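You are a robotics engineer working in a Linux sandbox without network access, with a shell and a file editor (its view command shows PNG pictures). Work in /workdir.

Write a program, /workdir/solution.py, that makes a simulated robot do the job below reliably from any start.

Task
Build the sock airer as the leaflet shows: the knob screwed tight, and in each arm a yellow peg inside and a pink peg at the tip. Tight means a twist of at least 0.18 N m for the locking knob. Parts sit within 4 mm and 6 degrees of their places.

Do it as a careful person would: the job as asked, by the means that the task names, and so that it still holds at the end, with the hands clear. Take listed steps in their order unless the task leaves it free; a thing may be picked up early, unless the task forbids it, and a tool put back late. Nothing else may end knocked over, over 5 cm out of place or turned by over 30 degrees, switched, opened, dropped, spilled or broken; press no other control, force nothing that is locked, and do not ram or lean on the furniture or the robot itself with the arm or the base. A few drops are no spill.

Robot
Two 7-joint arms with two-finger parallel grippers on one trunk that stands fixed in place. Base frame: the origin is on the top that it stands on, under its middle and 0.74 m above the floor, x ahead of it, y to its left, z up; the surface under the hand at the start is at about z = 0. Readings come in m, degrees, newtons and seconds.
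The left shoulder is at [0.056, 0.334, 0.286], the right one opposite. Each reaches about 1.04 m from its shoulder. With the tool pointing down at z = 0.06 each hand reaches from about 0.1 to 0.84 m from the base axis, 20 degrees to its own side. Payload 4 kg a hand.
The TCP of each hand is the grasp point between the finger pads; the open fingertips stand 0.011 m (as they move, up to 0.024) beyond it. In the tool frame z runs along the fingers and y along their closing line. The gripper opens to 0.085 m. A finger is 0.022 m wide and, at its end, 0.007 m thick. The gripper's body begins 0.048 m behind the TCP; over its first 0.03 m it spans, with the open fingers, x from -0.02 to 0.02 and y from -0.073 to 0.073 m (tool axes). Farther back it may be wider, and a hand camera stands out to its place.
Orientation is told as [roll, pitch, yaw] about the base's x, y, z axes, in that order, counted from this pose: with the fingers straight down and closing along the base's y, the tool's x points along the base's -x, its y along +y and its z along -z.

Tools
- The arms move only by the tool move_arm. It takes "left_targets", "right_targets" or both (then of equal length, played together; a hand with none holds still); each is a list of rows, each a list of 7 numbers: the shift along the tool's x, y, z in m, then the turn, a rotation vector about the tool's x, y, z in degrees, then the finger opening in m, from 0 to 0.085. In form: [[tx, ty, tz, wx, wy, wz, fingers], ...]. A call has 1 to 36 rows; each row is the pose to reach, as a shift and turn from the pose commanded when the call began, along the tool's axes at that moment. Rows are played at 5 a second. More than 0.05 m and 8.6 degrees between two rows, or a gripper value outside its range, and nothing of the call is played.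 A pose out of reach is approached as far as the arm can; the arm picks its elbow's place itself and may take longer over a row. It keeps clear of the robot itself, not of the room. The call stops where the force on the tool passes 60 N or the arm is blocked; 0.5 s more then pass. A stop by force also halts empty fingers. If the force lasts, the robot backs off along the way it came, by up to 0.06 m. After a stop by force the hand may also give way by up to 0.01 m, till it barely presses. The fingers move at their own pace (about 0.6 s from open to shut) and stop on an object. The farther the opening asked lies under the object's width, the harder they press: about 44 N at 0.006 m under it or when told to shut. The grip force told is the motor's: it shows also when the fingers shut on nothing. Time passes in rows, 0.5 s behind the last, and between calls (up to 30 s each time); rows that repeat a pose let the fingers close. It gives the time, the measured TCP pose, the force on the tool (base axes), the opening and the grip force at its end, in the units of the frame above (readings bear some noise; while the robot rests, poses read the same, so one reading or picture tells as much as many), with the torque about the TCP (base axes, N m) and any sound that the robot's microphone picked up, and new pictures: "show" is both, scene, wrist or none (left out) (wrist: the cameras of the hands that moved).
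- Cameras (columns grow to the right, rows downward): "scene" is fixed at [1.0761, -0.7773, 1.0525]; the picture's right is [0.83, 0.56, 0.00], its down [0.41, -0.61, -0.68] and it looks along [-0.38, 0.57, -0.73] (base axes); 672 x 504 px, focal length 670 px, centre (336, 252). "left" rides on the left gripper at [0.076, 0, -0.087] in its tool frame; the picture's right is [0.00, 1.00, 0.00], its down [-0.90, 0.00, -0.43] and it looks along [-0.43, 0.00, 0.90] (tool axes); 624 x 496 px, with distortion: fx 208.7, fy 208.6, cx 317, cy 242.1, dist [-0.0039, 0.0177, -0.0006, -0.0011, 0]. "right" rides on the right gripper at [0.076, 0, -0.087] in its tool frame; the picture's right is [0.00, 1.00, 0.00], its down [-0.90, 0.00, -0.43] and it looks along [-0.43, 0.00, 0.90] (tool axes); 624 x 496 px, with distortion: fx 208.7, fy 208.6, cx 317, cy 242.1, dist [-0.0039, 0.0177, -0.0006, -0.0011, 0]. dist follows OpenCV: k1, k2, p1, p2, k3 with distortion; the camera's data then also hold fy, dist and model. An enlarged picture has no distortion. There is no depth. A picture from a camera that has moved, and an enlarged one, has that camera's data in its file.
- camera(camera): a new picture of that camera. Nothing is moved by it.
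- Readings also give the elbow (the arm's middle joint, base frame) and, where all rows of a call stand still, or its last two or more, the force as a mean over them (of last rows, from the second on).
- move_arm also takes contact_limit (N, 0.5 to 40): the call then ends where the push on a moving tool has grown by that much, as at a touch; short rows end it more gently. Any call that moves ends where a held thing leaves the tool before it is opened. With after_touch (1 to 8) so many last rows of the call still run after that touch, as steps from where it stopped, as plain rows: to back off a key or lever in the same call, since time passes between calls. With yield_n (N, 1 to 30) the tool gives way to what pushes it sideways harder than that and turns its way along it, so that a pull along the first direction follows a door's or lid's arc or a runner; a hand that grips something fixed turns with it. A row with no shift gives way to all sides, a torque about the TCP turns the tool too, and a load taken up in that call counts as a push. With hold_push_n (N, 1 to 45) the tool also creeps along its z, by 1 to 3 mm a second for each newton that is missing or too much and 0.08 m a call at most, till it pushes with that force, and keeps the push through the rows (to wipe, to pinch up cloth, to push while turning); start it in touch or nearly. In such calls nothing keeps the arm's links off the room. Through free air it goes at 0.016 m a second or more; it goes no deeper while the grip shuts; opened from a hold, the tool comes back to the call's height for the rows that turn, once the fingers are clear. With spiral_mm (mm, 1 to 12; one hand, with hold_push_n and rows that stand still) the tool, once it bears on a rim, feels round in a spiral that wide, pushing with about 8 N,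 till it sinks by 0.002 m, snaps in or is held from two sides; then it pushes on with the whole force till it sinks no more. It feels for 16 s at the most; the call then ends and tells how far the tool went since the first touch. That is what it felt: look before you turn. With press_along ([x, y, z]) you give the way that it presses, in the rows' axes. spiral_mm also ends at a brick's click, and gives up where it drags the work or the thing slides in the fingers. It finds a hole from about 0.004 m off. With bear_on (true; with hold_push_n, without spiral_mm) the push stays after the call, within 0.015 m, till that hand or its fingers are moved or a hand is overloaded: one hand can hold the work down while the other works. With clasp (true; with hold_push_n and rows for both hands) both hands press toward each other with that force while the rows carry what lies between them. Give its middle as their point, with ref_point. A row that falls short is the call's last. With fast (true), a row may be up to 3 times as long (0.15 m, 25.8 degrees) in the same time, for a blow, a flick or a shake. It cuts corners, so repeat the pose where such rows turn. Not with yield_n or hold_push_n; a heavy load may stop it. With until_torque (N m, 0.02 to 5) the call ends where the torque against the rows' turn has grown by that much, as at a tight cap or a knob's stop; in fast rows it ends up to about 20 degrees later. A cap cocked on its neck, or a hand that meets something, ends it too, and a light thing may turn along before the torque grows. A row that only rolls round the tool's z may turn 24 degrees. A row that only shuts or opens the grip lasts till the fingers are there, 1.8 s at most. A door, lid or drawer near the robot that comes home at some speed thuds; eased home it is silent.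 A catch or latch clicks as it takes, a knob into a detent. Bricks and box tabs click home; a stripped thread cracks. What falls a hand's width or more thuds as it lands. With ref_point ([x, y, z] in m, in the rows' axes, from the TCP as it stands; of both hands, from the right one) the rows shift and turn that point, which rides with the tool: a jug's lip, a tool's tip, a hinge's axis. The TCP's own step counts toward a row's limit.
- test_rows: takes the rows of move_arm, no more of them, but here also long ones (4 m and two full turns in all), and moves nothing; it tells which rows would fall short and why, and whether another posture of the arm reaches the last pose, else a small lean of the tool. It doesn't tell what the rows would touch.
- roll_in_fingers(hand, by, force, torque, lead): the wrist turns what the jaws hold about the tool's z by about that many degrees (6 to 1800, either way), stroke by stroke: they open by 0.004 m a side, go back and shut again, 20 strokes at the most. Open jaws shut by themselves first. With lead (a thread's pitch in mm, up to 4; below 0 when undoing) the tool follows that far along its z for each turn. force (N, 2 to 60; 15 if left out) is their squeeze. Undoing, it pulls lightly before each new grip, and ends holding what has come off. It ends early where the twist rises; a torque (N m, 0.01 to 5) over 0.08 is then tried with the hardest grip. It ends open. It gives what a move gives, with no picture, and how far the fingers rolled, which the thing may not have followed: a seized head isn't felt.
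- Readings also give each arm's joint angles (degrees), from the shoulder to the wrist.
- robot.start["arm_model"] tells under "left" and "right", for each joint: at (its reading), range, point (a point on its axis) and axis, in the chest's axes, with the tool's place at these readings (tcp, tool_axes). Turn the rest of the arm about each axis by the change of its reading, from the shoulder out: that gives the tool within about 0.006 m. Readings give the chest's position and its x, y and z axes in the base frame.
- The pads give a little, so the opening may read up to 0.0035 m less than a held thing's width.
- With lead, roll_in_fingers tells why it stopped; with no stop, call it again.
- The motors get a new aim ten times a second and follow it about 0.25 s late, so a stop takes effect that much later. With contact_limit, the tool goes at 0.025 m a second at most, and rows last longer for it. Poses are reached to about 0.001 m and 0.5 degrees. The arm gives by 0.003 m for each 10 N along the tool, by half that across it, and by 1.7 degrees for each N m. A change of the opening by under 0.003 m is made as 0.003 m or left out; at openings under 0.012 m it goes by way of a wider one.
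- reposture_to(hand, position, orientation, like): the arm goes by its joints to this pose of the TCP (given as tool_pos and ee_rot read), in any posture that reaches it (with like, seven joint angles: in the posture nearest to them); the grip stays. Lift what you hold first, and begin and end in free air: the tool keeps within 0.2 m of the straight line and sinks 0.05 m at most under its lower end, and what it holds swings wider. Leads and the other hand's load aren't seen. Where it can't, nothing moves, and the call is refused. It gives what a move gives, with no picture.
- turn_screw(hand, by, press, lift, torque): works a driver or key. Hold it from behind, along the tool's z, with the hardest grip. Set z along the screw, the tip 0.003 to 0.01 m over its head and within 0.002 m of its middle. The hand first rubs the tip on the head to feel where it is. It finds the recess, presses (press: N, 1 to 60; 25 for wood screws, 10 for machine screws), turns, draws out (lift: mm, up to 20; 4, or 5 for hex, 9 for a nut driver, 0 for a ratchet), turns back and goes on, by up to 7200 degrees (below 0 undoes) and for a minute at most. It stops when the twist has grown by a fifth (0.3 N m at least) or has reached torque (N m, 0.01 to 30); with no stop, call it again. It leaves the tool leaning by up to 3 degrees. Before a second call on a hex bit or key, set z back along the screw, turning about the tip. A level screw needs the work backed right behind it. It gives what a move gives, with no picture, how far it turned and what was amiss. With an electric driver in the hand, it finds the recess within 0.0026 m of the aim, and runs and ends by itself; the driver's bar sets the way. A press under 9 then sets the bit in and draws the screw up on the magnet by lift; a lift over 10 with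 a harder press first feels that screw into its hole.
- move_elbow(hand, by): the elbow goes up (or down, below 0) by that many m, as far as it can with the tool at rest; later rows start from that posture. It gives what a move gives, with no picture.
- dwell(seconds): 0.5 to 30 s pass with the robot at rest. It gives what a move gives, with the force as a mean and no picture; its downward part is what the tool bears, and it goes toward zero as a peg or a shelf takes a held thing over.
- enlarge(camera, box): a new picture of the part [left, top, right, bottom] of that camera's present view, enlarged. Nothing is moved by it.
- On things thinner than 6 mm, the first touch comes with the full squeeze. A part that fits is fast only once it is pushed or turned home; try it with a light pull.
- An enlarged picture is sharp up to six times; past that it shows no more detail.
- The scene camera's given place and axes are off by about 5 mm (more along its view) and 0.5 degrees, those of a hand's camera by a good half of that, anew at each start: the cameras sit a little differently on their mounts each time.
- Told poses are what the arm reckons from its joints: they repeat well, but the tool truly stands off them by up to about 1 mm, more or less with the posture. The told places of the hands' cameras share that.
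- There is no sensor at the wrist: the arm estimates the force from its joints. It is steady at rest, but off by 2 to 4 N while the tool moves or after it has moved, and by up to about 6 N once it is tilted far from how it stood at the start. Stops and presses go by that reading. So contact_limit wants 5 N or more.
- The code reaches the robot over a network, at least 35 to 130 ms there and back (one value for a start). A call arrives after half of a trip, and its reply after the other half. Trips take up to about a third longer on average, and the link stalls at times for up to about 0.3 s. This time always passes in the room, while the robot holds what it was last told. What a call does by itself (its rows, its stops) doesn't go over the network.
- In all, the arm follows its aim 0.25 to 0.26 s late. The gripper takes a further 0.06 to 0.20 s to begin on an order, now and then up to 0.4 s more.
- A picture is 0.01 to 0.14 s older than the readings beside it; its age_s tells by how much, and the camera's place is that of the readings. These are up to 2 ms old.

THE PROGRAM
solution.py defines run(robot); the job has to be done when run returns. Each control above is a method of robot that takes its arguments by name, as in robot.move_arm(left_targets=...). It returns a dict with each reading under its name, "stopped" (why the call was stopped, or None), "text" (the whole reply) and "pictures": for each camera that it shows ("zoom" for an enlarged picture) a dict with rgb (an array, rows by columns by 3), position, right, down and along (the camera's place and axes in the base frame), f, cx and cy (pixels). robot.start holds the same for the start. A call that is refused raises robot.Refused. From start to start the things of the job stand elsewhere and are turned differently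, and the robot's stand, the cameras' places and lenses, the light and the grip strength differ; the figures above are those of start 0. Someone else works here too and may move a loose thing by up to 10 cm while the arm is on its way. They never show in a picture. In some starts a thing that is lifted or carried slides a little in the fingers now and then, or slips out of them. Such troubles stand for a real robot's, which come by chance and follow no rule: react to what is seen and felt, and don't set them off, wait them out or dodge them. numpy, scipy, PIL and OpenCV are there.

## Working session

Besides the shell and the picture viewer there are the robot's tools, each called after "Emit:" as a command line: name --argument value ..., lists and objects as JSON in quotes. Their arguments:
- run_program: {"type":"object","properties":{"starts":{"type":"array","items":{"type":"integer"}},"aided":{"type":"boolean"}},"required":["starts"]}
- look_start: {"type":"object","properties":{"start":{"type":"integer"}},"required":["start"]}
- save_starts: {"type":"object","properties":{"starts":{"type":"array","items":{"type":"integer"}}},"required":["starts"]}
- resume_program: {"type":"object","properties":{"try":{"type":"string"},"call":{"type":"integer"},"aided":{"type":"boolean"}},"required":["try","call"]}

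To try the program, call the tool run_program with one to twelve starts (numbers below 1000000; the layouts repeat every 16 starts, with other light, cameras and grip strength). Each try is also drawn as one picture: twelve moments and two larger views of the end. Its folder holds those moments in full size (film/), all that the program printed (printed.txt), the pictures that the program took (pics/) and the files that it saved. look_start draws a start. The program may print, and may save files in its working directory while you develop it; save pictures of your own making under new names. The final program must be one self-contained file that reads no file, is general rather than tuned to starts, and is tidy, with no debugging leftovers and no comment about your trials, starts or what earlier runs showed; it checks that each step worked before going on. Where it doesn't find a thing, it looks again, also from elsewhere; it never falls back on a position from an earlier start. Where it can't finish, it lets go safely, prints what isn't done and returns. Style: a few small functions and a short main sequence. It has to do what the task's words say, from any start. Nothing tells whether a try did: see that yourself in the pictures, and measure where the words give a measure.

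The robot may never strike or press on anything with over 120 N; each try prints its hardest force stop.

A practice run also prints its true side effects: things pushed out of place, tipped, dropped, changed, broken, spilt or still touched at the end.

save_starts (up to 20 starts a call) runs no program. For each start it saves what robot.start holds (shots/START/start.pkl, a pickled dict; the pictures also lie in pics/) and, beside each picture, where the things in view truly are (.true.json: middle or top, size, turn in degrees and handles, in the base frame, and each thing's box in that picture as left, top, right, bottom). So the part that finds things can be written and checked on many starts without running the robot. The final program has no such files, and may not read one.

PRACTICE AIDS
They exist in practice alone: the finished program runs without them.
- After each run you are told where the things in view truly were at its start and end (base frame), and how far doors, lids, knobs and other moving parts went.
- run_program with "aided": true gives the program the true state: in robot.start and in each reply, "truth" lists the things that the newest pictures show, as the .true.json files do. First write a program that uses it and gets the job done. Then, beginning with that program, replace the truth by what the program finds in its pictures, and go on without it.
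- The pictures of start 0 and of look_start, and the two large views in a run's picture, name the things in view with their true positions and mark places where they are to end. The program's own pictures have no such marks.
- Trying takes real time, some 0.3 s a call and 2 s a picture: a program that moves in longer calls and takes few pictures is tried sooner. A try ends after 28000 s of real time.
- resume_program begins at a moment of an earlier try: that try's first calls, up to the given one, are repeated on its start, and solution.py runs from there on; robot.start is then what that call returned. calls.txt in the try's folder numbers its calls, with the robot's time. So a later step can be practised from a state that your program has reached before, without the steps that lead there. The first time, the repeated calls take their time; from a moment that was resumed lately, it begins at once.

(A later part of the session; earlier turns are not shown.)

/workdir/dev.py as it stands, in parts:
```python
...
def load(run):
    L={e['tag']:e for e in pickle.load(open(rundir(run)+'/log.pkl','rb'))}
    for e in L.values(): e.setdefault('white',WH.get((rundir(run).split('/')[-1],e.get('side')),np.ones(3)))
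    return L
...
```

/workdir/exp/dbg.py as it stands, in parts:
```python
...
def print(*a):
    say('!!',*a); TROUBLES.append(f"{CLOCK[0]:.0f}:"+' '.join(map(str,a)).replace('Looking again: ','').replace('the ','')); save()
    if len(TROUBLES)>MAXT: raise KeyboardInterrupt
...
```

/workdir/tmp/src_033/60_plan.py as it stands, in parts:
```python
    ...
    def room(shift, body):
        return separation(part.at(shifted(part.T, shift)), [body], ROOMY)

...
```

Emit:
run_program --starts '[160,175,168,167]'

```text
start 160: the program ran to its end; ended at 1236 s after 828 calls; force stops 0; side effects: none; picture: runs/037_start160/film.png
truly, at the start (base frame, m): airer stand middle [0.565, -0.019, 0.077], turned -172.0 degrees; airer hub middle [0.445, 0.195, 0.017], turned 90.0 degrees; airer arm middle [0.621, -0.416, 0.017], turned 169.0 degrees; yellow sock peg middle [0.613, 0.097, 0.024], turned 153.0 degrees; pink sock peg middle [0.615, 0.223, 0.029], turned 90.0 degrees; airer arm middle [0.591, -0.337, 0.023], turned 96.0 degrees; yellow sock peg middle [0.615, 0.267, 0.029], turned 90.0 degrees; pink sock peg middle [0.615, 0.311, 0.029], turned 90.0 degrees; airer arm middle [0.545, -0.345, 0.023], turned 96.0 degrees; yellow sock peg middle [0.57, 0.223, 0.029], turned 90.0 degrees; pink sock peg middle [0.541, 0.118, 0.024], turned -131.0 degrees; airer arm middle [0.5, -0.371, 0.023], turned 87.0 degrees; yellow sock peg middle [0.57, 0.311, 0.029], turned 90.0 degrees; pink sock peg middle [0.57, 0.267, 0.029], turned 90.0 degrees; airer arm middle [0.454, -0.354, 0.023], turned 96.0 degrees; yellow sock peg middle [0.525, 0.179, 0.029], turned 90.0 degrees
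truly, at the end (base frame, m): airer stand middle [0.566, -0.019, 0.077], turned -173.0 degrees; airer hub middle [0.566, -0.019, 0.118], turned 6.0 degrees; airer arm middle [0.493, -0.027, 0.125], turned -173.0 degrees; yellow sock peg middle [0.608, -0.079, 0.132], turned -55.0 degrees; pink sock peg middle [0.613, 0.086, 0.132], turned 65.0 degrees; airer arm middle [0.639, -0.011, 0.125], turned 7.0 degrees; yellow sock peg middle [0.639, -0.011, 0.132], turned -174.0 degrees; pink sock peg middle [0.519, -0.125, 0.132], turned 66.0 degrees; airer arm middle [0.522, 0.04, 0.125], turned 126.0 degrees; yellow sock peg middle [0.523, 0.04, 0.132], turned -53.0 degrees; pink sock peg middle [0.681, -0.006, 0.132], turned 7.0 degrees; airer arm middle [0.536, -0.086, 0.125], turned -114.0 degrees; yellow sock peg middle [0.493, -0.027, 0.132], turned -174.0 degrees; pink sock peg middle [0.451, -0.032, 0.132], turned 7.0 degrees; airer arm middle [0.596, 0.048, 0.125], turned 66.0 degrees; yellow sock peg middle [0.596, 0.048, 0.132], turned -113.0 degrees
1236:The airer is built. real 1811s

start 175: the program ran to its end; ended at 1510 s after 997 calls; force stops 0; side effects: none; picture: runs/037_start175/film.png
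truly, at the start (base frame, m): airer stand middle [0.457, -0.045, 0.077], turned -16.0 degrees; airer hub middle [0.449, 0.121, 0.017], turned 111.0 degrees; airer arm middle [0.635, -0.354, 0.023], turned 103.0 degrees; yellow sock peg middle [0.615, 0.129, 0.029], turned 90.0 degrees; pink sock peg middle [0.615, 0.173, 0.029], turned 90.0 degrees; airer arm middle [0.601, -0.387, 0.023], turned -80.0 degrees; yellow sock peg middle [0.615, 0.217, 0.029], turned 90.0 degrees; pink sock peg middle [0.607, 0.355, 0.024], turned -39.0 degrees; airer arm middle [0.545, -0.374, 0.023], turned 103.0 degrees; yellow sock peg middle [0.57, 0.173, 0.029], turned 90.0 degrees; pink sock peg middle [0.57, 0.129, 0.029], turned 90.0 degrees; airer arm middle [0.501, -0.384, 0.023], turned 103.0 degrees; yellow sock peg middle [0.548, 0.322, 0.024], turned 24.0 degrees; pink sock peg middle [0.57, 0.217, 0.029], turned 90.0 degrees; airer arm middle [0.456, -0.394, 0.023], turned 103.0 degrees; yellow sock peg middle [0.525, 0.129, 0.029], turned 90.0 degrees
truly, at the end (base frame, m): airer stand middle [0.457, -0.045, 0.077], turned -16.0 degrees; airer hub middle [0.457, -0.045, 0.118], turned -15.0 degrees; airer arm middle [0.476, -0.116, 0.125], turned -75.0 degrees; yellow sock peg middle [0.387, -0.026, 0.132], turned 164.0 degrees; pink sock peg middle [0.539, 0.036, 0.133], turned -135.0 degrees; airer arm middle [0.405, -0.097, 0.125], turned -135.0 degrees; yellow sock peg middle [0.509, 0.006, 0.132], turned 46.0 degrees; pink sock peg middle [0.487, -0.156, 0.132], turned -74.0 degrees; airer arm middle [0.509, 0.006, 0.125], turned 45.0 degrees; yellow sock peg middle [0.406, -0.097, 0.133], turned -136.0 degrees; pink sock peg middle [0.427, 0.065, 0.132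], turned 105.0 degrees; airer arm middle [0.438, 0.025, 0.125], turned 105.0 degrees; yellow sock peg middle [0.528, -0.064, 0.133], turned -15.0 degrees; pink sock peg middle [0.346, -0.015, 0.133], turned 165.0 degrees; airer arm middle [0.386, -0.026, 0.125], turned 165.0 degrees; yellow sock peg middle [0.476, -0.116, 0.132], turned 106.0 degrees
166:part slipped out of fingers. | 394:part slipped out of fingers. | 1510:The airer is built. real 2429s

start 168: the program ran to its end; ended at 1207 s after 817 calls; force stops 0; side effects: none; picture: runs/037_start168/film.png
truly, at the start (base frame, m): airer stand middle [0.441, -0.004, 0.077], turned -121.0 degrees; airer hub middle [0.212, 0.134, 0.017], turned 135.0 degrees; airer arm middle [0.72, -0.164, 0.01], turned 45.0 degrees; yellow sock peg middle [0.374, 0.162, 0.024], turned 153.0 degrees; pink sock peg middle [0.313, 0.274, 0.029], turned 135.0 degrees; airer arm middle [0.622, -0.123, 0.01], turned -117.0 degrees; yellow sock peg middle [0.281, 0.305, 0.029], turned 135.0 degrees; pink sock peg middle [0.25, 0.337, 0.029], turned 135.0 degrees; airer arm middle [0.694, -0.231, 0.023], turned 136.0 degrees; yellow sock peg middle [0.281, 0.243, 0.029], turned 135.0 degrees; pink sock peg middle [0.338, 0.188, 0.028], turned -140.0 degrees; airer arm middle [0.643, -0.241, 0.023], turned 135.0 degrees; yellow sock peg middle [0.187, 0.32, 0.028], turned -79.0 degrees; pink sock peg middle [0.25, 0.274, 0.029], turned 135.0 degrees; airer arm middle [0.61, -0.273, 0.023], turned 135.0 degrees; yellow sock peg middle [0.303, 0.084, 0.024], turned 87.0 degrees
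truly, at the end (base frame, m): airer stand middle [0.442, -0.003, 0.077], turned -119.0 degrees; airer hub middle [0.442, -0.002, 0.118], turned 60.0 degrees; airer arm middle [0.406, -0.066, 0.125], turned -119.0 degrees; yellow sock peg middle [0.479, -0.066, 0.132], turned -59.0 degrees; pink sock peg middle [0.385, -0.102, 0.132], turned -120.0 degrees; airer arm middle [0.369, -0.002, 0.125], turned -180.0 degrees; yellow sock peg middle [0.37, -0.002, 0.133], turned -179.0 degrees; pink sock peg middle [0.328, -0.002, 0.132], turned 180.0 degrees; airer arm middle [0.479, -0.066, 0.125], turned -60.0 degrees; yellow sock peg middle [0.516, -0.002, 0.133], turned 0.0 degrees; pink sock peg middle [0.5, 0.097, 0.132], turned -121.0 degrees; airer arm middle [0.405, 0.061, 0.125], turned 120.0 degrees; yellow sock peg middle [0.405, 0.061, 0.132], turned -60.0 degrees; pink sock peg middle [0.5, -0.102, 0.132], turned -60.0 degrees; airer arm middle [0.479, 0.061, 0.125], turned 60.0 degrees; yellow sock peg middle [0.479, 0.061, 0.132], turned 62.0 degrees
309:fingers did not get part. | 1206:The airer is built. real 1850s

start 167: the program ran to its end; ended at 1303 s after 858 calls; force stops 0; side effects: none; picture: runs/037_start167/film.png
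truly, at the start (base frame, m): airer stand middle [0.403, -0.011, 0.077], turned -164.0 degrees; airer hub middle [0.212, 0.134, 0.017], turned 135.0 degrees; airer arm middle [0.732, -0.113, 0.023], turned 143.0 degrees; yellow sock peg middle [0.344, 0.243, 0.029], turned 135.0 degrees; pink sock peg middle [0.313, 0.274, 0.029], turned 135.0 degrees; airer arm middle [0.705, -0.15, 0.023], turned 143.0 degrees; yellow sock peg middle [0.281, 0.305, 0.029], turned 135.0 degrees; pink sock peg middle [0.25, 0.337, 0.029], turned 135.0 degrees; airer arm middle [0.677, -0.186, 0.023], turned 143.0 degrees; yellow sock peg middle [0.281, 0.243, 0.029], turned 135.0 degrees; pink sock peg middle [0.317, 0.165, 0.028], turned 153.0 degrees; airer arm middle [0.57, -0.175, 0.017], turned -128.0 degrees; yellow sock peg middle [0.205, 0.346, 0.028], turned -156.0 degrees; pink sock peg middle [0.25, 0.274, 0.029], turned 135.0 degrees; airer arm middle [0.622, -0.26, 0.023], turned 143.0 degrees; yellow sock peg middle [0.308, 0.119, 0.024], turned -47.0 degrees
truly, at the end (base frame, m): airer stand middle [0.403, -0.012, 0.077], turned -164.0 degrees; airer hub middle [0.403, -0.012, 0.118], turned 76.0 degrees; airer arm middle [0.383, -0.083, 0.125], turned -106.0 degrees; yellow sock peg middle [0.333, -0.033, 0.132], turned 17.0 degrees; pink sock peg middle [0.372, -0.123, 0.133], turned 75.0 degrees; airer arm middle [0.35, 0.039, 0.125], turned 136.0 degrees; yellow sock peg middle [0.421, 0.059, 0.132], turned -105.0 degrees; pink sock peg middle [0.431, 0.1, 0.132], turned -104.0 degrees; airer arm middle [0.474, 0.009, 0.125], turned 17.0 degrees; yellow sock peg middle [0.473, 0.009, 0.132], turned -165.0 degrees; pink sock peg middle [0.486, -0.092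, 0.132], turned -45.0 degrees; airer arm middle [0.333, -0.034, 0.125], turned -162.0 degrees; yellow sock peg middle [0.35, 0.039, 0.132], turned -44.0 degrees; pink sock peg middle [0.293, -0.046, 0.132], turned -163.0 degrees; airer arm middle [0.421, 0.059, 0.125], turned 76.0 degrees; yellow sock peg middle [0.455, -0.063, 0.133], turned -43.0 degrees
326:there is no room to grip arm. | 1303:The airer is built. real 1892s
```

```bash
cd /workdir && for s in 160 175 168 167; do echo "== $s"; grep -E ">> (slacken|centre_hub|take_arm|drive_home|put_down|pass_over)|<< screw|roll_in|!!" runs/037_start$s/trace.txt | cut -c1-230; done; echo; grep -n -B28 "no room to grip" runs/037_start167/trace.txt | cut -c1-220
```

```text
== 160
 302.6/ 404 >> drive_home  arm
 367.8/ 495 >> pass_over  right 
 522.9/ 691    c340 l roll_in_fingers screw<leave_in_seat p=[565.5 -18.9 177.7] F=[0.2 0.5 0.8] op=50.7 [ 18.  54. -43.  56.  33.  80. 159.] 
 582.5/ 766    c341 l roll_in_fingers screw<leave_in_seat p=[565.6 -19.2 175.5] F=[-0.3  1.2  1.5] op=50.7 [ 19.  54. -41.  56.  33.  80. 159.] 
 642.1/ 859    c342 l roll_in_fingers screw<leave_in_seat p=[565.4 -19.  174.1] F=[0.1 1.3 1. ] op=51.1 [ 18.  54. -42.  57.  33.  79. 160.] 
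 663.6/ 892    c343 l roll_in_fingers screw<leave_in_seat p=[565.5 -19.  174.4] F=[-0.8  0.7  1.4] op=49.2 [32. 48. -5. 59.  4. 74.  5.] the twist at the wrist rose to the torque asked for
 663.6/ 892 << screw True
1181.6/1716 >> drive_home  pink peg
1208.5/1763 >> drive_home  pink peg
1235.9/1810 !! The airer is built.
== 175
 166.5/ 202 !! Looking again: the part slipped out of the fingers.
 393.9/ 513 !! Looking again: the part slipped out of the fingers.
 468.1/ 611 >> pass_over  right 
 660.9/ 873    c430 l roll_in_fingers screw<leave_in_seat p=[456.4 -44.6 179.8] F=[-0.7  0.6 -1.1] op=48.6 [ 17.  49. -55.  75.  41.  75. 164.] 
 720.4/ 957    c431 l roll_in_fingers screw<leave_in_seat p=[456.9 -44.9 178.2] F=[0.  0.  0.2] op=48.6 [ 17.  49. -54.  75.  39.  75. 165.] 
 787.7/1072    c432 l roll_in_fingers screw<leave_in_seat p=[457.1 -45.4 175.5] F=[-1.   0.8 -1.6] op=49.3 [ 23.  45. -39.  74.  28.  71. 108.] the twist at the wrist rose to the torque asked for
 799.4/1097    c433 l roll_in_fingers screw<leave_in_seat p=[457.4 -45.1 175.2] F=[-1.4  0.3 -1.5] op=49.3 [ 23.  45. -39.  75.  28.  71. 110.] the twist at the wrist rose to the torque asked for
 799.4/1097 << screw True
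 811.9/1110 >> centre_hub  hub
 811.9/1110 >> slacken  locking knob
 861.0/1205    c448 l roll_in_fingers slacken<centre_hub p=[457.4 -45.3 173.9] F=[ 0.3 -2.5 -1.8] op=50.0 [  48.   39.    9.   76.   -6.   66. -112.] 
 873.5/1218 >> take_arm  arm
 896.1/1252 >> drive_home  locking knob
 932.1/1325    c480 r roll_in_fingers screw<drive_home p=[457.7 -45.3 174.9] F=[ 1.  -2.2 -1. ] op=50.0 [ 46.  32.  17.  90. -10.  60. -45.] the twist at the wrist rose to the torque asked for
 943.8/1355    c481 r roll_in_fingers screw<drive_home p=[457.6 -45.3 174.9] F=[ 1.6 -1.1 -0.1] op=49.3 [ 47.  32.  18.  90. -10.  60. -47.] the twist at the wrist rose to the torque asked for
 943.8/1355 << screw True
1244.8/1872 >> drive_home  pink peg
1356.2/2101 >> drive_home  pink peg
1509.9/2429 !! The airer is built.
== 168
 309.2/ 409 !! Looking again: the fingers did not get the part.
 544.1/ 741    c356 r roll_in_fingers screw<leave_in_seat p=[453.   -5.3 182.7] F=[ 0.1  1.7 -0.6] op=49.7 [  80.   61.   91.   87.  -62.   91. -175.] 
 611.7/ 840    c357 r roll_in_fingers screw<leave_in_seat p=[442.  -3. 181.] F=[-1.  -0.2 -1.6] op=73.6 [  73.   40.   55.   89.  -34.   68. -175.] 
 673.0/ 932    c358 r roll_in_fingers screw<leave_in_seat p=[440.9  -2.6 179.5] F=[-0.8 -0.1 -0.5] op=48.8 [  73.   40.   55.   89.  -34.   68. -176.] 
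 711.7/1003    c359 r roll_in_fingers screw<leave_in_seat p=[442.1  -2.8 178.4] F=[-0.5  0.4 -0.7] op=48.8 [ 49.  32.  13.  87.  -7.  60. -50.] the twist at the wrist rose to the torque asked for
 723.5/1024    c360 r roll_in_fingers screw<leave_in_seat p=[442.   -2.7 178.4] F=[-1.4  0.6 -0.9] op=48.8 [ 49.  32.  13.  87.  -7.  60. -52.] the twist at the wrist rose to the torque asked for
 723.5/1024 << screw True
 843.9/1198 >> drive_home  yellow peg
1080.5/1607 >> drive_home  pink peg
1206.5/1850 !! The airer is built.
== 167
 326.0/ 449 !! Looking again: there is no room to grip the arm.
 482.9/ 670 >> pass_over  left 
 634.6/ 869    c392 r roll_in_fingers screw<leave_in_seat p=[402.6 -11.6 178.3] F=[-0.1  1.  -1. ] op=50.9 [  79.   38.   58.   95.  -34.   67. -176.] 
 695.5/ 947    c393 r roll_in_fingers screw<leave_in_seat p=[403.4 -11.5 176.5] F=[-1.1  1.  -0.7] op=50.4 [  78.   38.   58.   95.  -34.   67. -176.] 
 762.3/1057    c394 r roll_in_fingers screw<leave_in_seat p=[402.8 -11.  174.8] F=[-0.8  0.2 -0.9] op=49.9 [ 52.  29.  13.  93.  -7.  58. -50.] the twist at the wrist rose to the torque asked for
 774.3/1080    c395 r roll_in_fingers screw<leave_in_seat p=[402.5 -10.9 174.7] F=[-0.1  0.1 -1.6] op=49.9 [ 52.  29.  13.  94.  -7.  58. -51.] the twist at the wrist rose to the torque asked for
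 774.3/1080 << screw True
1263.1/1839 >> drive_home  pink peg
1303.3/1892 !! The airer is built.

310- 311.4/ 413  fit v69 measure_held<sight_seat ARM p=[465.7 -49.9 208.1] yaw=-103.9 tilt=179.7 score=0.72 seen=295 cov=1.00 d=[ 0.  0.  0.  0.  0. -0.] 0.0s
311- 311.4/ 414  fit v70 measure_seat<sight_seat blueHUB p=[402.7 -12.2 104.6] yaw=74.8 tilt=1.5 score=0.87 seen=354 cov=1.00 d=[-0.5 -0.8  0.  -1.1  1.  -1.4] 0.3s
312- 313.0/ 416    c235 r 2 try_seat<insert p=[383.7 -83.4 223.1] F=[ 1.   1.7 -1.6] op=18.7  
313- 313.0/ 416 >> enter right  
314- 315.3/ 420    c236 r 1 enter<try_seat p=[384.1 -83.8 180.4] F=[ 0.2  1.4 -1.5] op=18.7  
315- 316.2/ 421    c237 r 1 trim<enter p=[384.4 -84.4 177.2] F=[-0.7  0.7 -1.9] op=18.7  
316- 316.9/ 422    c238 r 1 trim<enter p=[383.4 -83.9 178.5] F=[-0.7  1.  -1.5] op=18.7  
317- 317.7/ 423    c239 r 1 trim<enter p=[384.3 -84.5 178. ] F=[-0.4  1.1 -1.5] op=18.7  
318- 319.2/ 425    c240 r 5 enter<try_seat p=[383.8 -83.5 170.1] F=[ 0.1  1.6 -1. ] op=18.7  
319- 319.2/ 425 << enter [ 0.2  1.4 -1.5]
320- 319.2/ 425 >> push right arm   
321- 320.0/ 427    c241 r 1 push<try_seat p=[383.5 -83.5 163.4] F=[-0.1  0.8 -1. ] op=18.7  
322- 320.8/ 429    c242 r 1 push<try_seat p=[383.8 -83.5 157.3] F=[ 0.  -0.2 -1.1] op=18.7  
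323- 321.5/ 430    c243 r 1 push<try_seat p=[383.9 -83.9 153.6] F=[-0.1 -1.   1.9] op=18.7  
324- 322.3/ 432    c244 r 1 push<try_seat p=[383.7 -84.4 152.9] F=[-1.6 -1.3  5.3] op=18.7  
325- 323.1/ 434    c245 r 1 push<try_seat p=[384.  -84.6 151.9] F=[-2.5 -3.6  9. ] op=18.7  
326- 323.8/ 436    c246 r 1 push<try_seat p=[383.5 -84.  154.6] F=[-0.5 -0.4 -1.8] op=18.7  
327- 323.8/ 436 << push 0.015500000000000014
328- 323.8/ 437  fit v71 held_fit<measure_held ARM p=[396.9 -33.5 132.3] yaw=-105.2 tilt=1.9 score=0.85 seen=276 cov=1.00 d=[ 0.   0.4  1.8  2.2 -0.3  0.1] 0.1s
329- 323.8/ 437  fit v71 measure_held<try_seat ARM p=[396.8 -33.8 142.4] yaw=-105.1 tilt=178.0 score=0.75 seen=298 cov=1.00 d=[-0.   0.   0.1  0.1 -0.   0. ] 0.0s
330- 323.8/ 437 >> leave_in_seat  right 
331- 325.0/ 438    c248 r 1 fingers<let_go p=[383.8 -83.4 154.9] F=[-0.3  1.7 -1.1] op=33.6  
332- 326.0/ 439    c249 r 2 let_go<leave_in_seat p=[379.5 -98.2 213.1] F=[ 0.4 -0.1 -1.3] op=33.6  
333- 326.0/ 439 >> inspect  arm right
334- 326.0/ 440  fit v72 seated_fit<inspect ARM p=[396.6 -34.5 130.9] yaw=-104.5 tilt=2.5 score=0.87 seen=326 cov=1.00 d=[-0.6 -0.9  0.3  2.5 -0.5  0.7] 0.2s
335- 326.0/ 440 << inspect home True
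336- 326.0/ 440 >> pick_up  arm
337- 326.0/ 449   plan pickup None 9.5s
338: 326.0/ 449 !! Looking again: there is no room to grip the arm.
```

View /workdir/runs/037_start175/film.png

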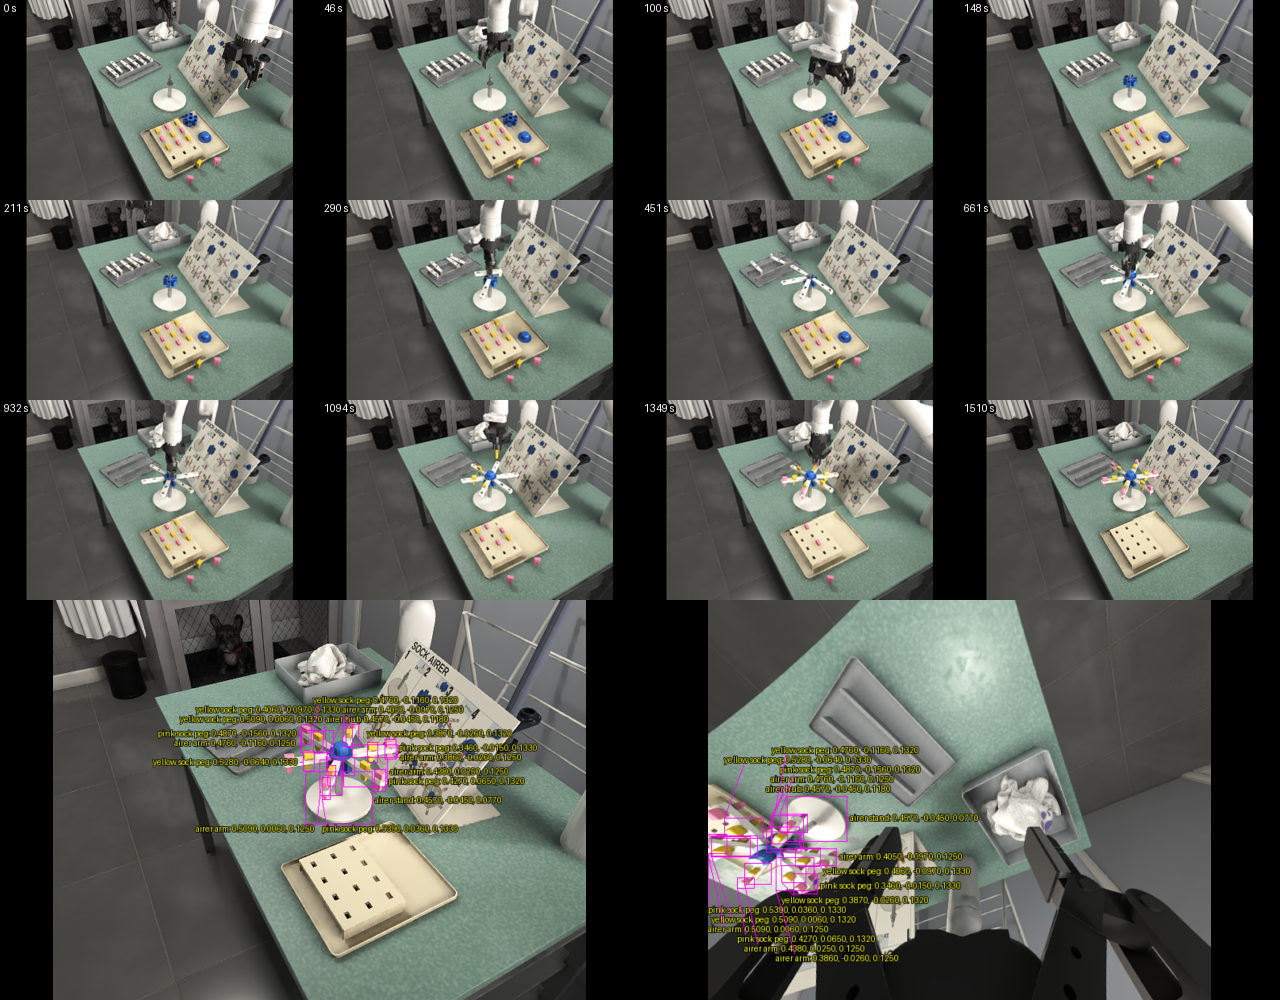

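```bash
cd /workdir && grep -n -B22 -A12 "c356 " runs/037_start168/trace.txt | cut -c1-230; grep -n "roll_in" runs/037_start168/calls.txt | cut -c1-400; echo; grep -h "roll_in_fingers" runs/03[3-7]*/calls.txt | head -3 | cut -c1-600; python3 - <<'E'
import pickle
s=pickle.load(open('/workdir/runs/037_start168/room.pkl','rb'))['start']
for side in ('left','right'): print(side,[j['range'] for j in s['arm_model'][side]['joints']] if 'joints' in s['arm_model'][side] else s['arm_model'][side])
E
```

```text
461- 453.8/ 606    c341 r 1 trim<grip p=[142.  203.8  36.9] F=[-0.8  0.3 -1.2] op=47.2  
462- 455.0/ 608    c342 r 1 fingers<grip p=[142.2 203.9  37. ] F=[-0.9  0.2 -1.2] op=33.1  
463- 457.4/ 611    c343 r 1 pick_up<next_step p=[141.2 205.9  77.1] F=[-0.5  0.8 -1.1] op=33.1  
464- 459.1/ 614    c344 r 2 pick_up<next_step p=[141.2 204.7 135.4] F=[-0.6  0.7 -1.2] op=33.1  
465- 459.1/ 615  fit v108 held_fit<measure_held blueKNOB p=[140.1 204.7 102.4] yaw=116.9 tilt=0.3 score=0.86 seen=238 cov=1.00 d=[-0.1 -0.9 -0.2  0.1  0.1 -0.1] 0.2s
466- 459.1/ 615 >> insert  right  
467- 463.0/ 620    c346 r 14 travel<go p=[465.2  18.6 213. ] F=[-0.7  0.1 -0.9] op=33.1 [  31.   36.  -18.   76.   11.   70. -109.] 
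468- 463.0/ 621  fit v109 held_fit<measure_held blueKNOB p=[464.5  19.1 179.3] yaw=89.1 tilt=0.5 score=0.80 seen=236 cov=1.00 d=[-0.1  0.1 -0.6 -0.3 -0.   0. ] 0.2s
469- 463.0/ 622  fit v110 measure_seat<sight_seat STAND p=[441.   -4.5   0.1] yaw=-1.1 tilt=0.1 score=0.93 seen=57 cov=1.00 d=[ 0.2 -0.7  0.1 -0.   0.   0. ] 0.1s
470- 465.1/ 624    c349 r 1 try_seat<insert p=[442.3  -5.5 211.4] F=[-0.5  0.7  0.6] op=33.1  
471- 465.1/ 624 >> enter right  
472- 466.4/ 626    c350 r 1 enter<try_seat p=[441.4  -4.8 192.4] F=[ 0.   0.2 -0.5] op=33.1  
473- 467.2/ 627    c351 r 1 trim<enter p=[442.5  -4.8 191.2] F=[-0.4  0.7 -1. ] op=33.1  
474- 468.0/ 628    c352 r 1 trim<enter p=[442.1  -6.  190.1] F=[ 0.5  0.1 -1.7] op=33.1  
475- 468.8/ 629    c353 r 1 trim<enter p=[442.7  -4.8 191.3] F=[-0.1  1.1 -2. ] op=33.1  
476- 470.4/ 632    c354 r 5 enter<try_seat p=[441.6  -5.2 181.6] F=[-0.9  0.4 -1.8] op=33.1  
477- 470.4/ 632 << enter [ 0.   0.2 -0.5]
478- 470.4/ 632 >> push right locking knob   
479- 470.4/ 632 << push 0.0
480- 470.4/ 633  fit v111 held_fit<measure_held blueKNOB p=[441.1  -4.8 148.5] yaw=88.6 tilt=0.0 score=0.80 seen=237 cov=1.00 d=[ 0.6 -0.1  0.5  0.4 -0.2 -0.1] 0.2s
481- 470.4/ 633 >> leave_in_seat  right 
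482- 470.4/ 633 >> screw right
483: 544.1/ 741    c356 r roll_in_fingers screw<leave_in_seat p=[453.   -5.3 182.7] F=[ 0.1  1.7 -0.6] op=49.7 [  80.   61.   91.   87.  -62.   91. -175.] 
484- 611.7/ 840    c357 r roll_in_fingers screw<leave_in_seat p=[442.  -3. 181.] F=[-1.  -0.2 -1.6] op=73.6 [  73.   40.   55.   89.  -34.   68. -175.] 
485- 673.0/ 932    c358 r roll_in_fingers screw<leave_in_seat p=[440.9  -2.6 179.5] F=[-0.8 -0.1 -0.5] op=48.8 [  73.   40.   55.   89.  -34.   68. -176.] 
486- 711.7/1003    c359 r roll_in_fingers screw<leave_in_seat p=[442.1  -2.8 178.4] F=[-0.5  0.4 -0.7] op=48.8 [ 49.  32.  13.  87.  -7.  60. -50.] the twist at the wrist rose to the torque asked for
487- 723.5/1024    c360 r roll_in_fingers screw<leave_in_seat p=[442.   -2.7 178.4] F=[-1.4  0.6 -0.9] op=48.8 [ 49.  32.  13.  87.  -7.  60. -52.] the twist at the wrist rose to the torque asked for
488- 723.5/1024 << screw True
489- 724.3/1024    c361 r 1 fingers<let_go p=[442.   -2.7 178.3] F=[-1.4  0.6 -0.9] op=48.8  
490- 726.0/1026    c362 r 2 let_go<leave_in_seat p=[440.7  -3.3 237.5] F=[-0.3 -0.1 -0.4] op=48.8  
491- 726.0/1026 >> inspect  locking knob right
492- 726.0/1027  fit v112 seated_fit<inspect blueKNOB p=[441.7  -3.2 141.1] yaw=89.1 tilt=0.2 score=0.75 seen=293 cov=1.00 d=[0.6 1.3 0.5 0.  0.2 0.2] 0.2s
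493- 726.0/1027 << inspect home True
494- 726.0/1027 >> review 
495- 726.0/1027 >> look_down 
356:356 544.1 s roll_in_fingers
357:357 611.7 s roll_in_fingers
358:358 673.0 s roll_in_fingers
359:359 711.7 s roll_in_fingers
360:360 723.5 s roll_in_fingers

307 451.0 s roll_in_fingers
308 511.6 s roll_in_fingers
309 579.7 s roll_in_fingers
left {'at': [28.04, 22.18, 50.39, 97.52, -18.23, 68.92, -153.05], 'range': [[-175.0, 175.0], [-126.0, 126.0], [-175.0, 175.0], [2.0, 145.0], [-175.0, 175.0], [-117.0, 117.0], [-175.0, 175.0]], 'point': [[0.06, 0.33, -0.1283], [0.0625, 0.3347, 0.0], [0.1356, 0.303, 0.1948], [0.2078, 0.26, 0.3878], [0.3834, 0.3422, 0.311], [0.4716, 0.3868, 0.2728], [0.4717, 0.3864, 0.1054]], 'axis': [[0.0, 0.0, -1.0], [0.4702, 0.8826, 0.0], [0.3332, -0.1775, 0.926], [-0.3298, 0.8981, 0.2908], [0.8321, 0.4221, -0.3598], [-0.4527, 0.8916, -0.0011], [0.0004, -0.001, -1.0]], 'slides': [False, False, False, False, False, False, False], 'tcp': [0.4718, 0.3863, -0.0367], 'tool_axes': [[-1.0, 0.0005, -0.0004], [0.0005, 1.0, -0.001], [0.0004, -0.001, -1.0]]}
right {'at': [26.34, 26.41, -13.86, 78.58, 6.32, 75.77, 139.64], 'range': [[-175.0, 175.0], [-126.0, 126.0], [-175.0, 175.0], [2.0, 145.0], [-175.0, 175.0], [-117.0, 117.0], [-175.0, 175.0]], 'point': [[0.06, -0.33, -0.1283], [0.0624, -0.3348, 0.0], [0.1491, -0.299, 0.1885], [0.229, -0.2525, 0.3776], [0.379, -0.1168, 0.327], [0.4571, -0.0501, 0.3009], [0.457, -0.05, 0.1335]], 'axis': [[0.0, 0.0, 1.0], [-0.4437, 0.8962, 0.0], [-0.3987, -0.1974, -0.8956], [-0.6231, 0.7749, 0.1066], [-0.7386, -0.6277, 0.2459], [-0.6476, 0.762, -0.0001], [0.0001, 0.0002, 1.0]], 'slides': [False, False, False, False, False, False, False], 'tcp': [0.4569, -0.0501, -0.0086], 'tool_axes': [[-1.0, 0.0, 0.0001], [0.0, 1.0, -0.0002], [-0.0001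, -0.0002, -1.0]]}
```

```bash
cd /workdir && grep -H "roll_in_fingers screw" runs/0*/trace.txt | sed -E 's/runs\///; s/\/trace.txt: *[0-9.]+\/ *[0-9]+ +/ /; s/roll_in_fingers screw<//; s/the twist at the wrist rose to the torque asked for/TQ/; s/F=\[[^]]*\]//' | awk '{print}' | grep -E "^0(1[5-9]|2|3[0-2])" | grep " r " | cut -c1-150 | head -120
```

```text
017_start50 c373 r drive_home p=[ 581.3 -103.5  179.1]  op=50.5 [  42.   44.   36.   71.  -25.   73. -163.] 
017_start50 c374 r drive_home p=[ 581.8 -104.   176.7]  op=49.9 [  43.   45.   39.   71.  -28.   73. -172.] 
017_start50 c375 r drive_home p=[ 580.9 -103.4  176.2]  op=49.9 [ 22.  41.  -3.  70.   2.  68. -16.] TQ
020_start55 c347 r leave_in_seat p=[403.2 -11.7 176.8]  op=48.8 [ -97.  -66.  -81.   93.  -66.   97. -151.] 
020_start55 c348 r leave_in_seat p=[404.2 -11.5 174.6]  op=48.8 [ -98.  -68.  -80.   92.  -66.   99. -161.] 
020_start55 c349 r leave_in_seat p=[403.6 -11.6 172.5]  op=48.8 [ -99.  -50. -104.   92.  -48.   78.   -1.] TQ
020_start62 c678 r leave_in_seat p=[476.9  36.4 177.4]  op=50.3 [  62.   42.   39.   76.  -27.   70. -175.] 
020_start62 c679 r leave_in_seat p=[477.6  36.  175.5]  op=50.3 [  62.   43.   40.   76.  -28.   70. -174.] 
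020_start62 c680 r leave_in_seat p=[476.8  37.4 174.1]  op=49.2 [ 50.  39.  16.  76. -11.  65. -96.] TQ
024_start88 c613 r leave_in_seat p=[440.3  -3.6 179.5]  op=50.0 [  70.   39.   50.   88.  -31.   67. -176.] 
024_start88 c614 r leave_in_seat p=[440.8  -4.1 178.1]  op=50.0 [  71.   40.   52.   87.  -32.   69. -175.] 
024_start88 c615 r leave_in_seat p=[441.1  -3.9 176. ]  op=49.1 [ 49.  33.  13.  86.  -7.  62. -61.] TQ
025_start104 c349 r leave_in_seat p=[441.   -4.1 177.6]  op=49.9 [  70.   39.   50.   88.  -31.   67. -176.] 
025_start104 c350 r leave_in_seat p=[441.   -4.2 175.8]  op=48.8 [  70.   40.   50.   88.  -31.   68. -176.] 
025_start104 c351 r leave_in_seat p=[441.   -4.2 174.5]  op=48.8 [ 49.  33.  14.  87.  -8.  61. -61.] TQ
025_start105 c307 r leave_in_seat p=[449.2  60.7 178.8]  op=50.8 [  62.   41.   32.   75.  -22.   70. -171.] 
025_start105 c308 r leave_in_seat p=[449.4  61.1 175.7]  op=50.8 [  63.   42.   34.   76.  -23.   70. -171.] 
025_start105 c309 r leave_in_seat p=[449.3  62.1 173.6]  op=50.0 [ 46.  40.   1.  74.  -1.  67. -55.] TQ
025_start98 c317 r drive_home p=[ 581.2 -102.5  177.2]  op=50.8 [  41.   44.   36.   71.  -26.   72. -163.] 
025_start98 c318 r drive_home p=[ 580.9 -102.1  174.5]  op=50.8 [  43.   44.   37.   72.  -26.   71. -163.] 
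025_start98 c319 r drive_home p=[ 580.8 -102.3  172. ]  op=50.0 [ 23.  41.  -2.  71.   1.  67. -22.] TQ
026_start110 c410 r leave_in_seat p=[478.3  36.9 176.9]  op=48.8 [  57.   42.   30.   74.  -21.   70. -170.] 
026_start110 c411 r leave_in_seat p=[477.8  37.1 174.7]  op=48.8 [  59.   42.   33.   75.  -23.   70. -169.] 
026_start110 c412 r leave_in_seat p=[478.   37.8 171.3]  op=48.8 [ 46.  40.   9.  74.  -6.  67. -76.] TQ
028_start134 c417 r drive_home p=[485.8 -49.6 173.6]  op=50.0 [ 30.  34.  -5.  85.   3.  61. -67.] TQ
028_start134 c472 r drive_home p=[484.9 -49.3 174.1]  op=50.0 [ 23.  35. -18.  85.  11.  62. -58.] TQ
028_start134 c981 r drive_home p=[485.2 -45.9 173.5]  op=48.9 [ 26.  35. -12.  84.   8.  62. -56.] TQ
028_start134 c1031 r drive_home p=[484.4 -45.7 174.2]  op=50.0 [  36.   34.    4.   85.   -2.   62. -111.] TQ
028_start134 c1073 r drive_home p=[485.2 -46.2 173.4]  op=50.0 [ 28.  35. -10.  84.   6.  62. -59.] TQ
028_start134 c1113 r drive_home p=[484.5 -45.9 173.7]  op=50.0 [  37.   34.    6.   85.   -4.   62. -114.] TQ
028_start136 c460 r leave_in_seat p=[442.2  -3.4 178.8]  op=49.9 [  70.   40.   51.   87.  -32.   69. -176.] 
028_start136 c461 r leave_in_seat p=[442.3  -3.7 176.4]  op=48.9 [  69.   39.   50.   88.  -32.   68. -175.] 
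028_start136 c462 r leave_in_seat p=[442.1  -3.9 175.6]  op=48.9 [ 46.  33.  11.  87.  -8.  60. -57.] TQ
028_start136 c526 r drive_home p=[440.9  -1.9 174. ]  op=49.9 [ 27.  35. -23.  86.  15.  62. -57.] TQ
028_start136 c581 r drive_home p=[440.2  -2.  173.3]  op=49.9 [ 30.  34. -17.  86.  11.  61. -54.] TQ
028_start137 c346 r leave_in_seat p=[449.6  60.3 178.4]  op=50.0 [  67.   43.   42.   76.  -29.   72. -176.] 
028_start137 c347 r leave_in_seat p=[449.   60.1 176.3]  op=48.8 [  64.   41.   36.   77.  -25.   69. -168.] 
028_start137 c348 r leave_in_seat p=[449.9  59.3 175.1]  op=48.8 [ 44.  39.  -2.  75.   1.  66. -42.] TQ
028_start137 c377 r drive_home p=[448.9  60.3 172.6]  op=50.0 [ 37.  40. -15.  75.  10.  66. -86.] TQ
028_start137 c472 r drive_home p=[448.8  59.6 173.7]  op=50.0 [  43.   39.   -3.   76.    2.   65. -113.] TQ
028_start137 c595 r drive_home p=[448.   58.7 174.2]  op=50.0 [  43.   39.   -3.   76.    2.   66. -116.] TQ
028_start137 c1247 r drive_home p=[446.2  54.  173.6]  op=50.0 [ 33.  40. -22.  76.  15.  66. -98.] TQ
028_start138 c540 r drive_home p=[504.9 -82.1 173.5]  op=50.0 [ 26.  34.  -5.  85.   3.  61. -92.] TQ
028_start138 c830 r drive_home p=[504.3 -82.  173.4]  op=50.0 [  31.   34.    3.   86.   -2.   61. -153.] TQ
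028_start138 c866 r drive_home p=[505.1 -81.8 172.7]  op=49.7 [ 23.  34. -10.  85.   6.  61. -88.] TQ
031_start140 c429 r drive_home p=[ 504.5 -124.3  172.7]  op=50.4 [ 24.  32.  -1.  90.   1.  59. -62.] TQ
031_start141 c437 r drive_home p=[408.9 -18.4 173.3]  op=49.0 [ 35.  30. -10.  94.   6.  57. -80.] TQ
031_start142 c364 r leave_in_seat p=[477.   36.9 178.2]  op=50.0 [  60.   42.   34.   75.  -22.   70. -174.] 
031_start142 c365 r leave_in_seat p=[476.9  36.8 175.2]  op=50.0 [  60.   42.   35.   75.  -24.   70. -173.] 
031_start142 c366 r leave_in_seat p=[477.4  37.  172.3]  op=49.1 [ 44.  40.   4.  74.  -3.  66. -48.] TQ
032_start143 c404 r drive_home p=[456.6 -44.1 172.9]  op=49.1 [ 40.  31.   6.  90.  -3.  59. -45.] TQ
032_start143 c516 r drive_home p=[452.8 -41.6 173.2]  op=50.3 [  51.   32.   24.   90.  -15.   61. -104.] TQ
032_start143 c553 r drive_home p=[452.3 -42.4 171.9]  op=49.1 [  48.   32.   18.   90.  -11.   60. -100.] TQ
032_start152 c413 r leave_in_seat p=[441.6  -4.1 178.2]  op=48.8 [  69.   40.   50.   87.  -32.   69. -176.] 
032_start152 c414 r leave_in_seat p=[440.8  -4.2 176.7]  op=48.8 [  70.   40.   51.   88.  -32.   68. -175.] 
032_start152 c415 r leave_in_seat p=[442.   -4.3 175.2]  op=48.8 [ 47.  33.  11.  87.  -8.  61. -59.] TQ
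032_start152 c456 r drive_home p=[441.   -4.2 173. ]  op=48.8 [ 41.  33.   2.  86.  -1.  61. -33.] TQ
```

```bash
cd /workdir && python3 - <<'E'
import glob,re
for f in sorted(glob.glob('runs/0*/trace.txt')):
    if int(f[5:8])<17: continue
    last={}; prev=False
    for l in open(f):
        m=re.search(r'c\d+ ([lr]) (\S+) (\S+) p=\[([^\]]*)\] F=\[[^\]]*\] op=(\S+) *(\[[^\]]*\])?(.*)',l)
        if not m: continue
        if m[2]=='roll_in_fingers':
            if not prev and 'torque' not in m[7]: print(f[5:17],m[1],m[3][:20].ljust(20),last.get(m[1]),'->',' '.join(m[6].split()))
            prev=True
        else: prev=False
        if m[6]: last[m[1]]=' '.join(m[6].split())
E
```

```text
017_start48/ l screw<leave_in_seat  [ 22. 45. -28. 62. 20. 77. 36.] -> [ 18. 54. -42. 57. 33. 80. 160.]
017_start49/ l screw<leave_in_seat  [ 29. 43. -28. 66. 19. 76. -75.] -> [ 25. 54. -47. 59. 38. 81. 166.]
017_start50/ r screw<drive_home     [ 5. 28. -23. 93. 11. 47. 2.] -> [ 42. 44. 36. 71. -25. 73. -163.]
017_start53/ l screw<leave_in_seat  [ 44. 44. -7. 59. 5. 77. -27.] -> [ 34. 55. -42. 52. 34. 82. 157.]
020_start52/ l screw<leave_in_seat  [ 26. 43. -35. 68. 24. 75. -74.] -> [ 22. 54. -50. 62. 40. 80. 170.]
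020_start55/ r screw<leave_in_seat  [-116. -35. -141. 83. -22. 70. -67.] -> [ -97. -66. -81. 93. -66. 97. -151.]
020_start58/ l screw<leave_in_seat  [ 62. 49. 41. 56. -30. 84. -80.] -> [ 26. 52. -40. 59. 30. 78. 150.]
020_start62/ r screw<leave_in_seat  [ 8. 50. -66. 76. 44. 81. 5.] -> [ 62. 42. 39. 76. -27. 70. -175.]
023_start72/ l screw<drive_home     [ 28. 32. -23. 78. 12. 72. -79.] -> [ 10. 48. -61. 84. 43. 74. 166.]
024_start83/ l screw<leave_in_seat  [ 22. 47. -37. 62. 27. 78. 46.] -> [ 23. 55. -43. 54. 35. 81. 165.]
024_start88/ r screw<leave_in_seat  [ 33. 35. -12. 76. 8. 69. -108.] -> [ 70. 39. 50. 88. -31. 67. -176.]
024_start91/ l screw<leave_in_seat  [ 22. 49. -45. 62. 33. 80. 53.] -> [ 25. 55. -44. 54. 35. 82. 164.]
024_start93/ l screw<drive_home     [ 31. 30. -22. 81. 12. 71. -70.] -> [ 10. 49. -65. 86. 45. 74. 174.]
025_start101 l screw<leave_in_seat  [ 38. 50. -33. 53. 25. 82. -71.] -> [ 32. 56. -45. 53. 36. 82. 167.]
025_start102 l screw<drive_home     [ 31. 41. -22. 62. 14. 80. -67.] -> [ 19. 52. -52. 68. 39. 78. 166.]
025_start104 r screw<leave_in_seat  [ 40. 28. -5. 88. 3. 64. -107.] -> [ 70. 39. 50. 88. -31. 67. -176.]
025_start105 r screw<leave_in_seat  [ 33. 44. -30. 65. 21. 76. -93.] -> [ 62. 41. 32. 75. -22. 70. -171.]
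025_start106 l screw<leave_in_seat  [ 25. 49. -35. 57. 26. 81. 45.] -> [ 26. 54. -45. 58. 36. 81. 167.]
025_start108 l screw<leave_in_seat  [ 44. 47. -8. 54. 6. 79. -97.] -> [ 32. 56. -40. 50. 33. 82. 162.]
025_start96/ l screw<leave_in_seat  [ 30. 41. -9. 65. 6. 74. -75.] -> [ 18. 54. -43. 56. 35. 80. 161.]
025_start98/ r screw<drive_home     [ 24. 38. 2. 63. -1. 78. -50.] -> [ 41. 44. 36. 71. -26. 72. -163.]
026_start101 l screw<leave_in_seat  [46. 44. -4. 59. 2. 77. 5.] -> [ 34. 55. -41. 52. 32. 81. 159.]
026_start110 r screw<leave_in_seat  [ 32. 38. -22. 74. 15. 71. -128.] -> [ 57. 42. 30. 74. -21. 70. -170.]
026_start111 l screw<leave_in_seat  [ 14. 43. -53. 79. 34. 75. 67.] -> [ 17. 50. -56. 74. 41. 77. 164.]
026_start117 l screw<leave_in_seat  [ 57. 47. 14. 53. -10. 82. -112.] -> [ 34. 55. -41. 53. 34. 82. 158.]
028_start134 l screw<leave_in_seat  [ 18. 43. -45. 73. 30. 75. 41.] -> [ 19. 51. -52. 68. 39. 77. 166.]
028_start136 r screw<leave_in_seat  [ 35. 28. -12. 88. 7. 64. -110.] -> [ 70. 40. 51. 87. -32. 69. -176.]
028_start137 r screw<leave_in_seat  [ 18. 42. -52. 79. 34. 75. -42.] -> [ 67. 43. 42. 76. -29. 72. -176.]
028_start138 l screw<leave_in_seat  [ 28. 44. -33. 66. 23. 76. 10.] -> [ 24. 54. -47. 59. 37. 80. 167.]
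031_start139 l screw<leave_in_seat  [ 31. 46. -29. 60. 21. 78. -37.] -> [ 26. 55. -45. 54. 36. 82. 169.]
031_start139 r centre_hub<in_order  [ 24. 28. -12. 71. 6. 81. -65.] -> [ -5. 53. -68. 82. 49. 78. 156.]
031_start140 l screw<leave_in_seat  [ 49. 46. 3. 54. -2. 78. -129.] -> [ 31. 57. -42. 50. 34. 82. 166.]
031_start140 r centre_hub<in_order  [ 20. 24. -12. 78. 5. 78. -62.] -> [-10. 49. -66. 88. 46. 74. 139.]
031_start141 l screw<drive_home     [ 33. 30. -20. 81. 11. 71. -74.] -> [ 11. 48. -64. 87. 45. 73. 169.]
031_start141 r centre_hub<in_order  [ 30. 24. -22. 81. 9. 78. -83.] -> [ 3. 51. -73. 92. 50. 76. 115.]
031_start142 r screw<leave_in_seat  [ 27. 46. -36. 64. 26. 78. -99.] -> [ 60. 42. 34. 75. -22. 70. -174.]
031_start142 r centre_hub<in_order  [ 34. 37. -13. 68. 8. 76. -86.] -> [ 13. 54. -63. 73. 47. 80. 127.]
032_start143 l screw<leave_in_seat  [ 38. 40. -15. 69. 10. 72. -68.] -> [ 16. 49. -56. 76. 41. 75. 164.]
032_start143 l centre_hub<in_order  [ 39. 36. -7. 70. 4. 75. -91.] -> [ 53. 39. 17. 77. -12. 67. -139.]
032_start143 r centre_hub<in_order  [ 40. 31. 6. 90. -3. 59. -45.] -> [ 5. 44. -56. 88. 38. 69. 156.]
032_start143 r centre_hub<in_order  [ 25. 26. -22. 77. 10. 79. -76.] -> [ -0. 54. -75. 88. 53. 80. 145.]
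032_start143 r centre_hub<in_order  [ 51. 32. 24. 90. -15. 61. -104.] -> [ 12. 37. -40. 89. 26. 63. 105.]
032_start143 l centre_hub<in_order  [ 34. 36. -16. 72. 10. 74. -95.] -> [ 60. 40. 31. 78. -21. 68. -132.]
032_start152 r screw<leave_in_seat  [ 34. 32. -16. 83. 9. 66. -112.] -> [ 69. 40. 50. 87. -32. 69. -176.]
032_start152 l centre_hub<in_order  [ 34. 31. -12. 79. 6. 71. -75.] -> [ 58. 35. 28. 87. -17. 62. -115.]
032_start152 l centre_hub<in_order  [ 30. 31. -17. 80. 9. 70. -77.] -> [ 57. 34. 25. 87. -16. 63. -116.]
032_start154 l screw<leave_in_seat  [ 37. 47. -21. 55. 16. 79. -45.] -> [ 24. 54. -47. 58. 36. 80. 167.]
032_start154 r centre_hub<in_order  [ 25. 27. -12. 73. 6. 80. -66.] -> [ -4. 50. -65. 84. 46. 75. 135.]
032_start154 r centre_hub<in_order  [ 20. 28. -18. 73. 8. 80. -68.] -> [ -4. 51. -66. 83. 47. 76. 136.]
036_start130 r screw<drive_home     [ 19. 39. -9. 64. 6. 78. -54.] -> [ 41. 44. 35. 72. -25. 72. -164.]
036_start130 r slacken<centre_hub   [ 23. 41. -1. 70. 2. 68. -22.] -> [ 0. 51. -50. 70. 38. 76. 163.]
036_start130 r slacken<centre_hub   [ 19. 42. -9. 71. 6. 67. -35.] -> [ 14. 44. -20. 69. 14. 70. 29.]
036_start130 r slacken<centre_hub   [ 37. 40. 38. 55. -24. 91. 113.] -> [ 12. 44. -23. 70. 16. 70. 147.]
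036_start134 l screw<leave_in_seat  [ 35. 41. -20. 68. 14. 74. -71.] -> [ 19. 51. -52. 69. 40. 77. 166.]
036_start134 l slacken<centre_hub   [ 34. 41. -16. 62. 10. 78. -66.] -> [ 48. 42. 12. 70. -9. 69. -112.]
036_start134 r slacken<centre_hub   [ 44. 34. 19. 85. -11. 62. -67.] -> [ 5. 44. -51. 83. 35. 69. 164.]
036_start140 l screw<leave_in_seat  [ 28. 55. -46. 48. 37. 87. 103.] -> [ 32. 56. -41. 50. 34. 82. 161.]
036_start140 r slacken<centre_hub   [ 25. 23. -4. 79. 2. 78. -58.] -> [ -8. 44. -58. 88. 40. 70. 138.]
036_start140 r slacken<centre_hub   [ 37. 32. 20. 91. -12. 60. -57.] -> [ -1. 39. -44. 88. 29. 65. 148.]
036_start159 l screw<leave_in_seat  [ 27. 35. -25. 80. 15. 68. -69.] -> [ 17. 50. -55. 75. 41. 76. 163.]
036_start159 l slacken<centre_hub   [ 41. 36. -5. 71. 4. 74. -90.] -> [ 58. 40. 28. 77. -19. 68. -132.]
036_start159 l slacken<centre_hub   [ 35. 36. -15. 71. 9. 74. -94.] -> [ 53. 38. 18. 78. -12. 65. -139.]
036_start159 l slacken<centre_hub   [ 36. 36. -14. 70. 8. 74. -93.] -> [ 59. 40. 29. 78. -20. 67. -131.]
036_start159 l slacken<centre_hub   [ 35. 36. -14. 71. 9. 74. -94.] -> [ 53. 39. 17. 77. -12. 66. -139.]
036_start159 r slacken<centre_hub   [ 26. 25. -20. 78. 9. 79. -76.] -> [ -1. 54. -74. 88. 52. 78. 147.]
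037_start160 l screw<leave_in_seat  [ 16. 48. -39. 59. 29. 81. 62.] -> [ 18. 54. -43. 56. 33. 80. 159.]
037_start167 r screw<leave_in_seat  [ 22. 30. -38. 92. 20. 65. -108.] -> [ 79. 38. 58. 95. -34. 67. -176.]
037_start168 r screw<leave_in_seat  [ 31. 36. -18. 76. 11. 70. -109.] -> [ 80. 61. 91. 87. -62. 91. -175.]
037_start175 l screw<leave_in_seat  [ 17. 41. -44. 76. 28. 74. 44.] -> [ 17. 49. -55. 75. 41. 75. 164.]
037_start175 l slacken<centre_hub   [ 36. 37. -14. 70. 8. 75. -64.] -> [ 48. 39. 9. 76. -6. 66. -112.]
```

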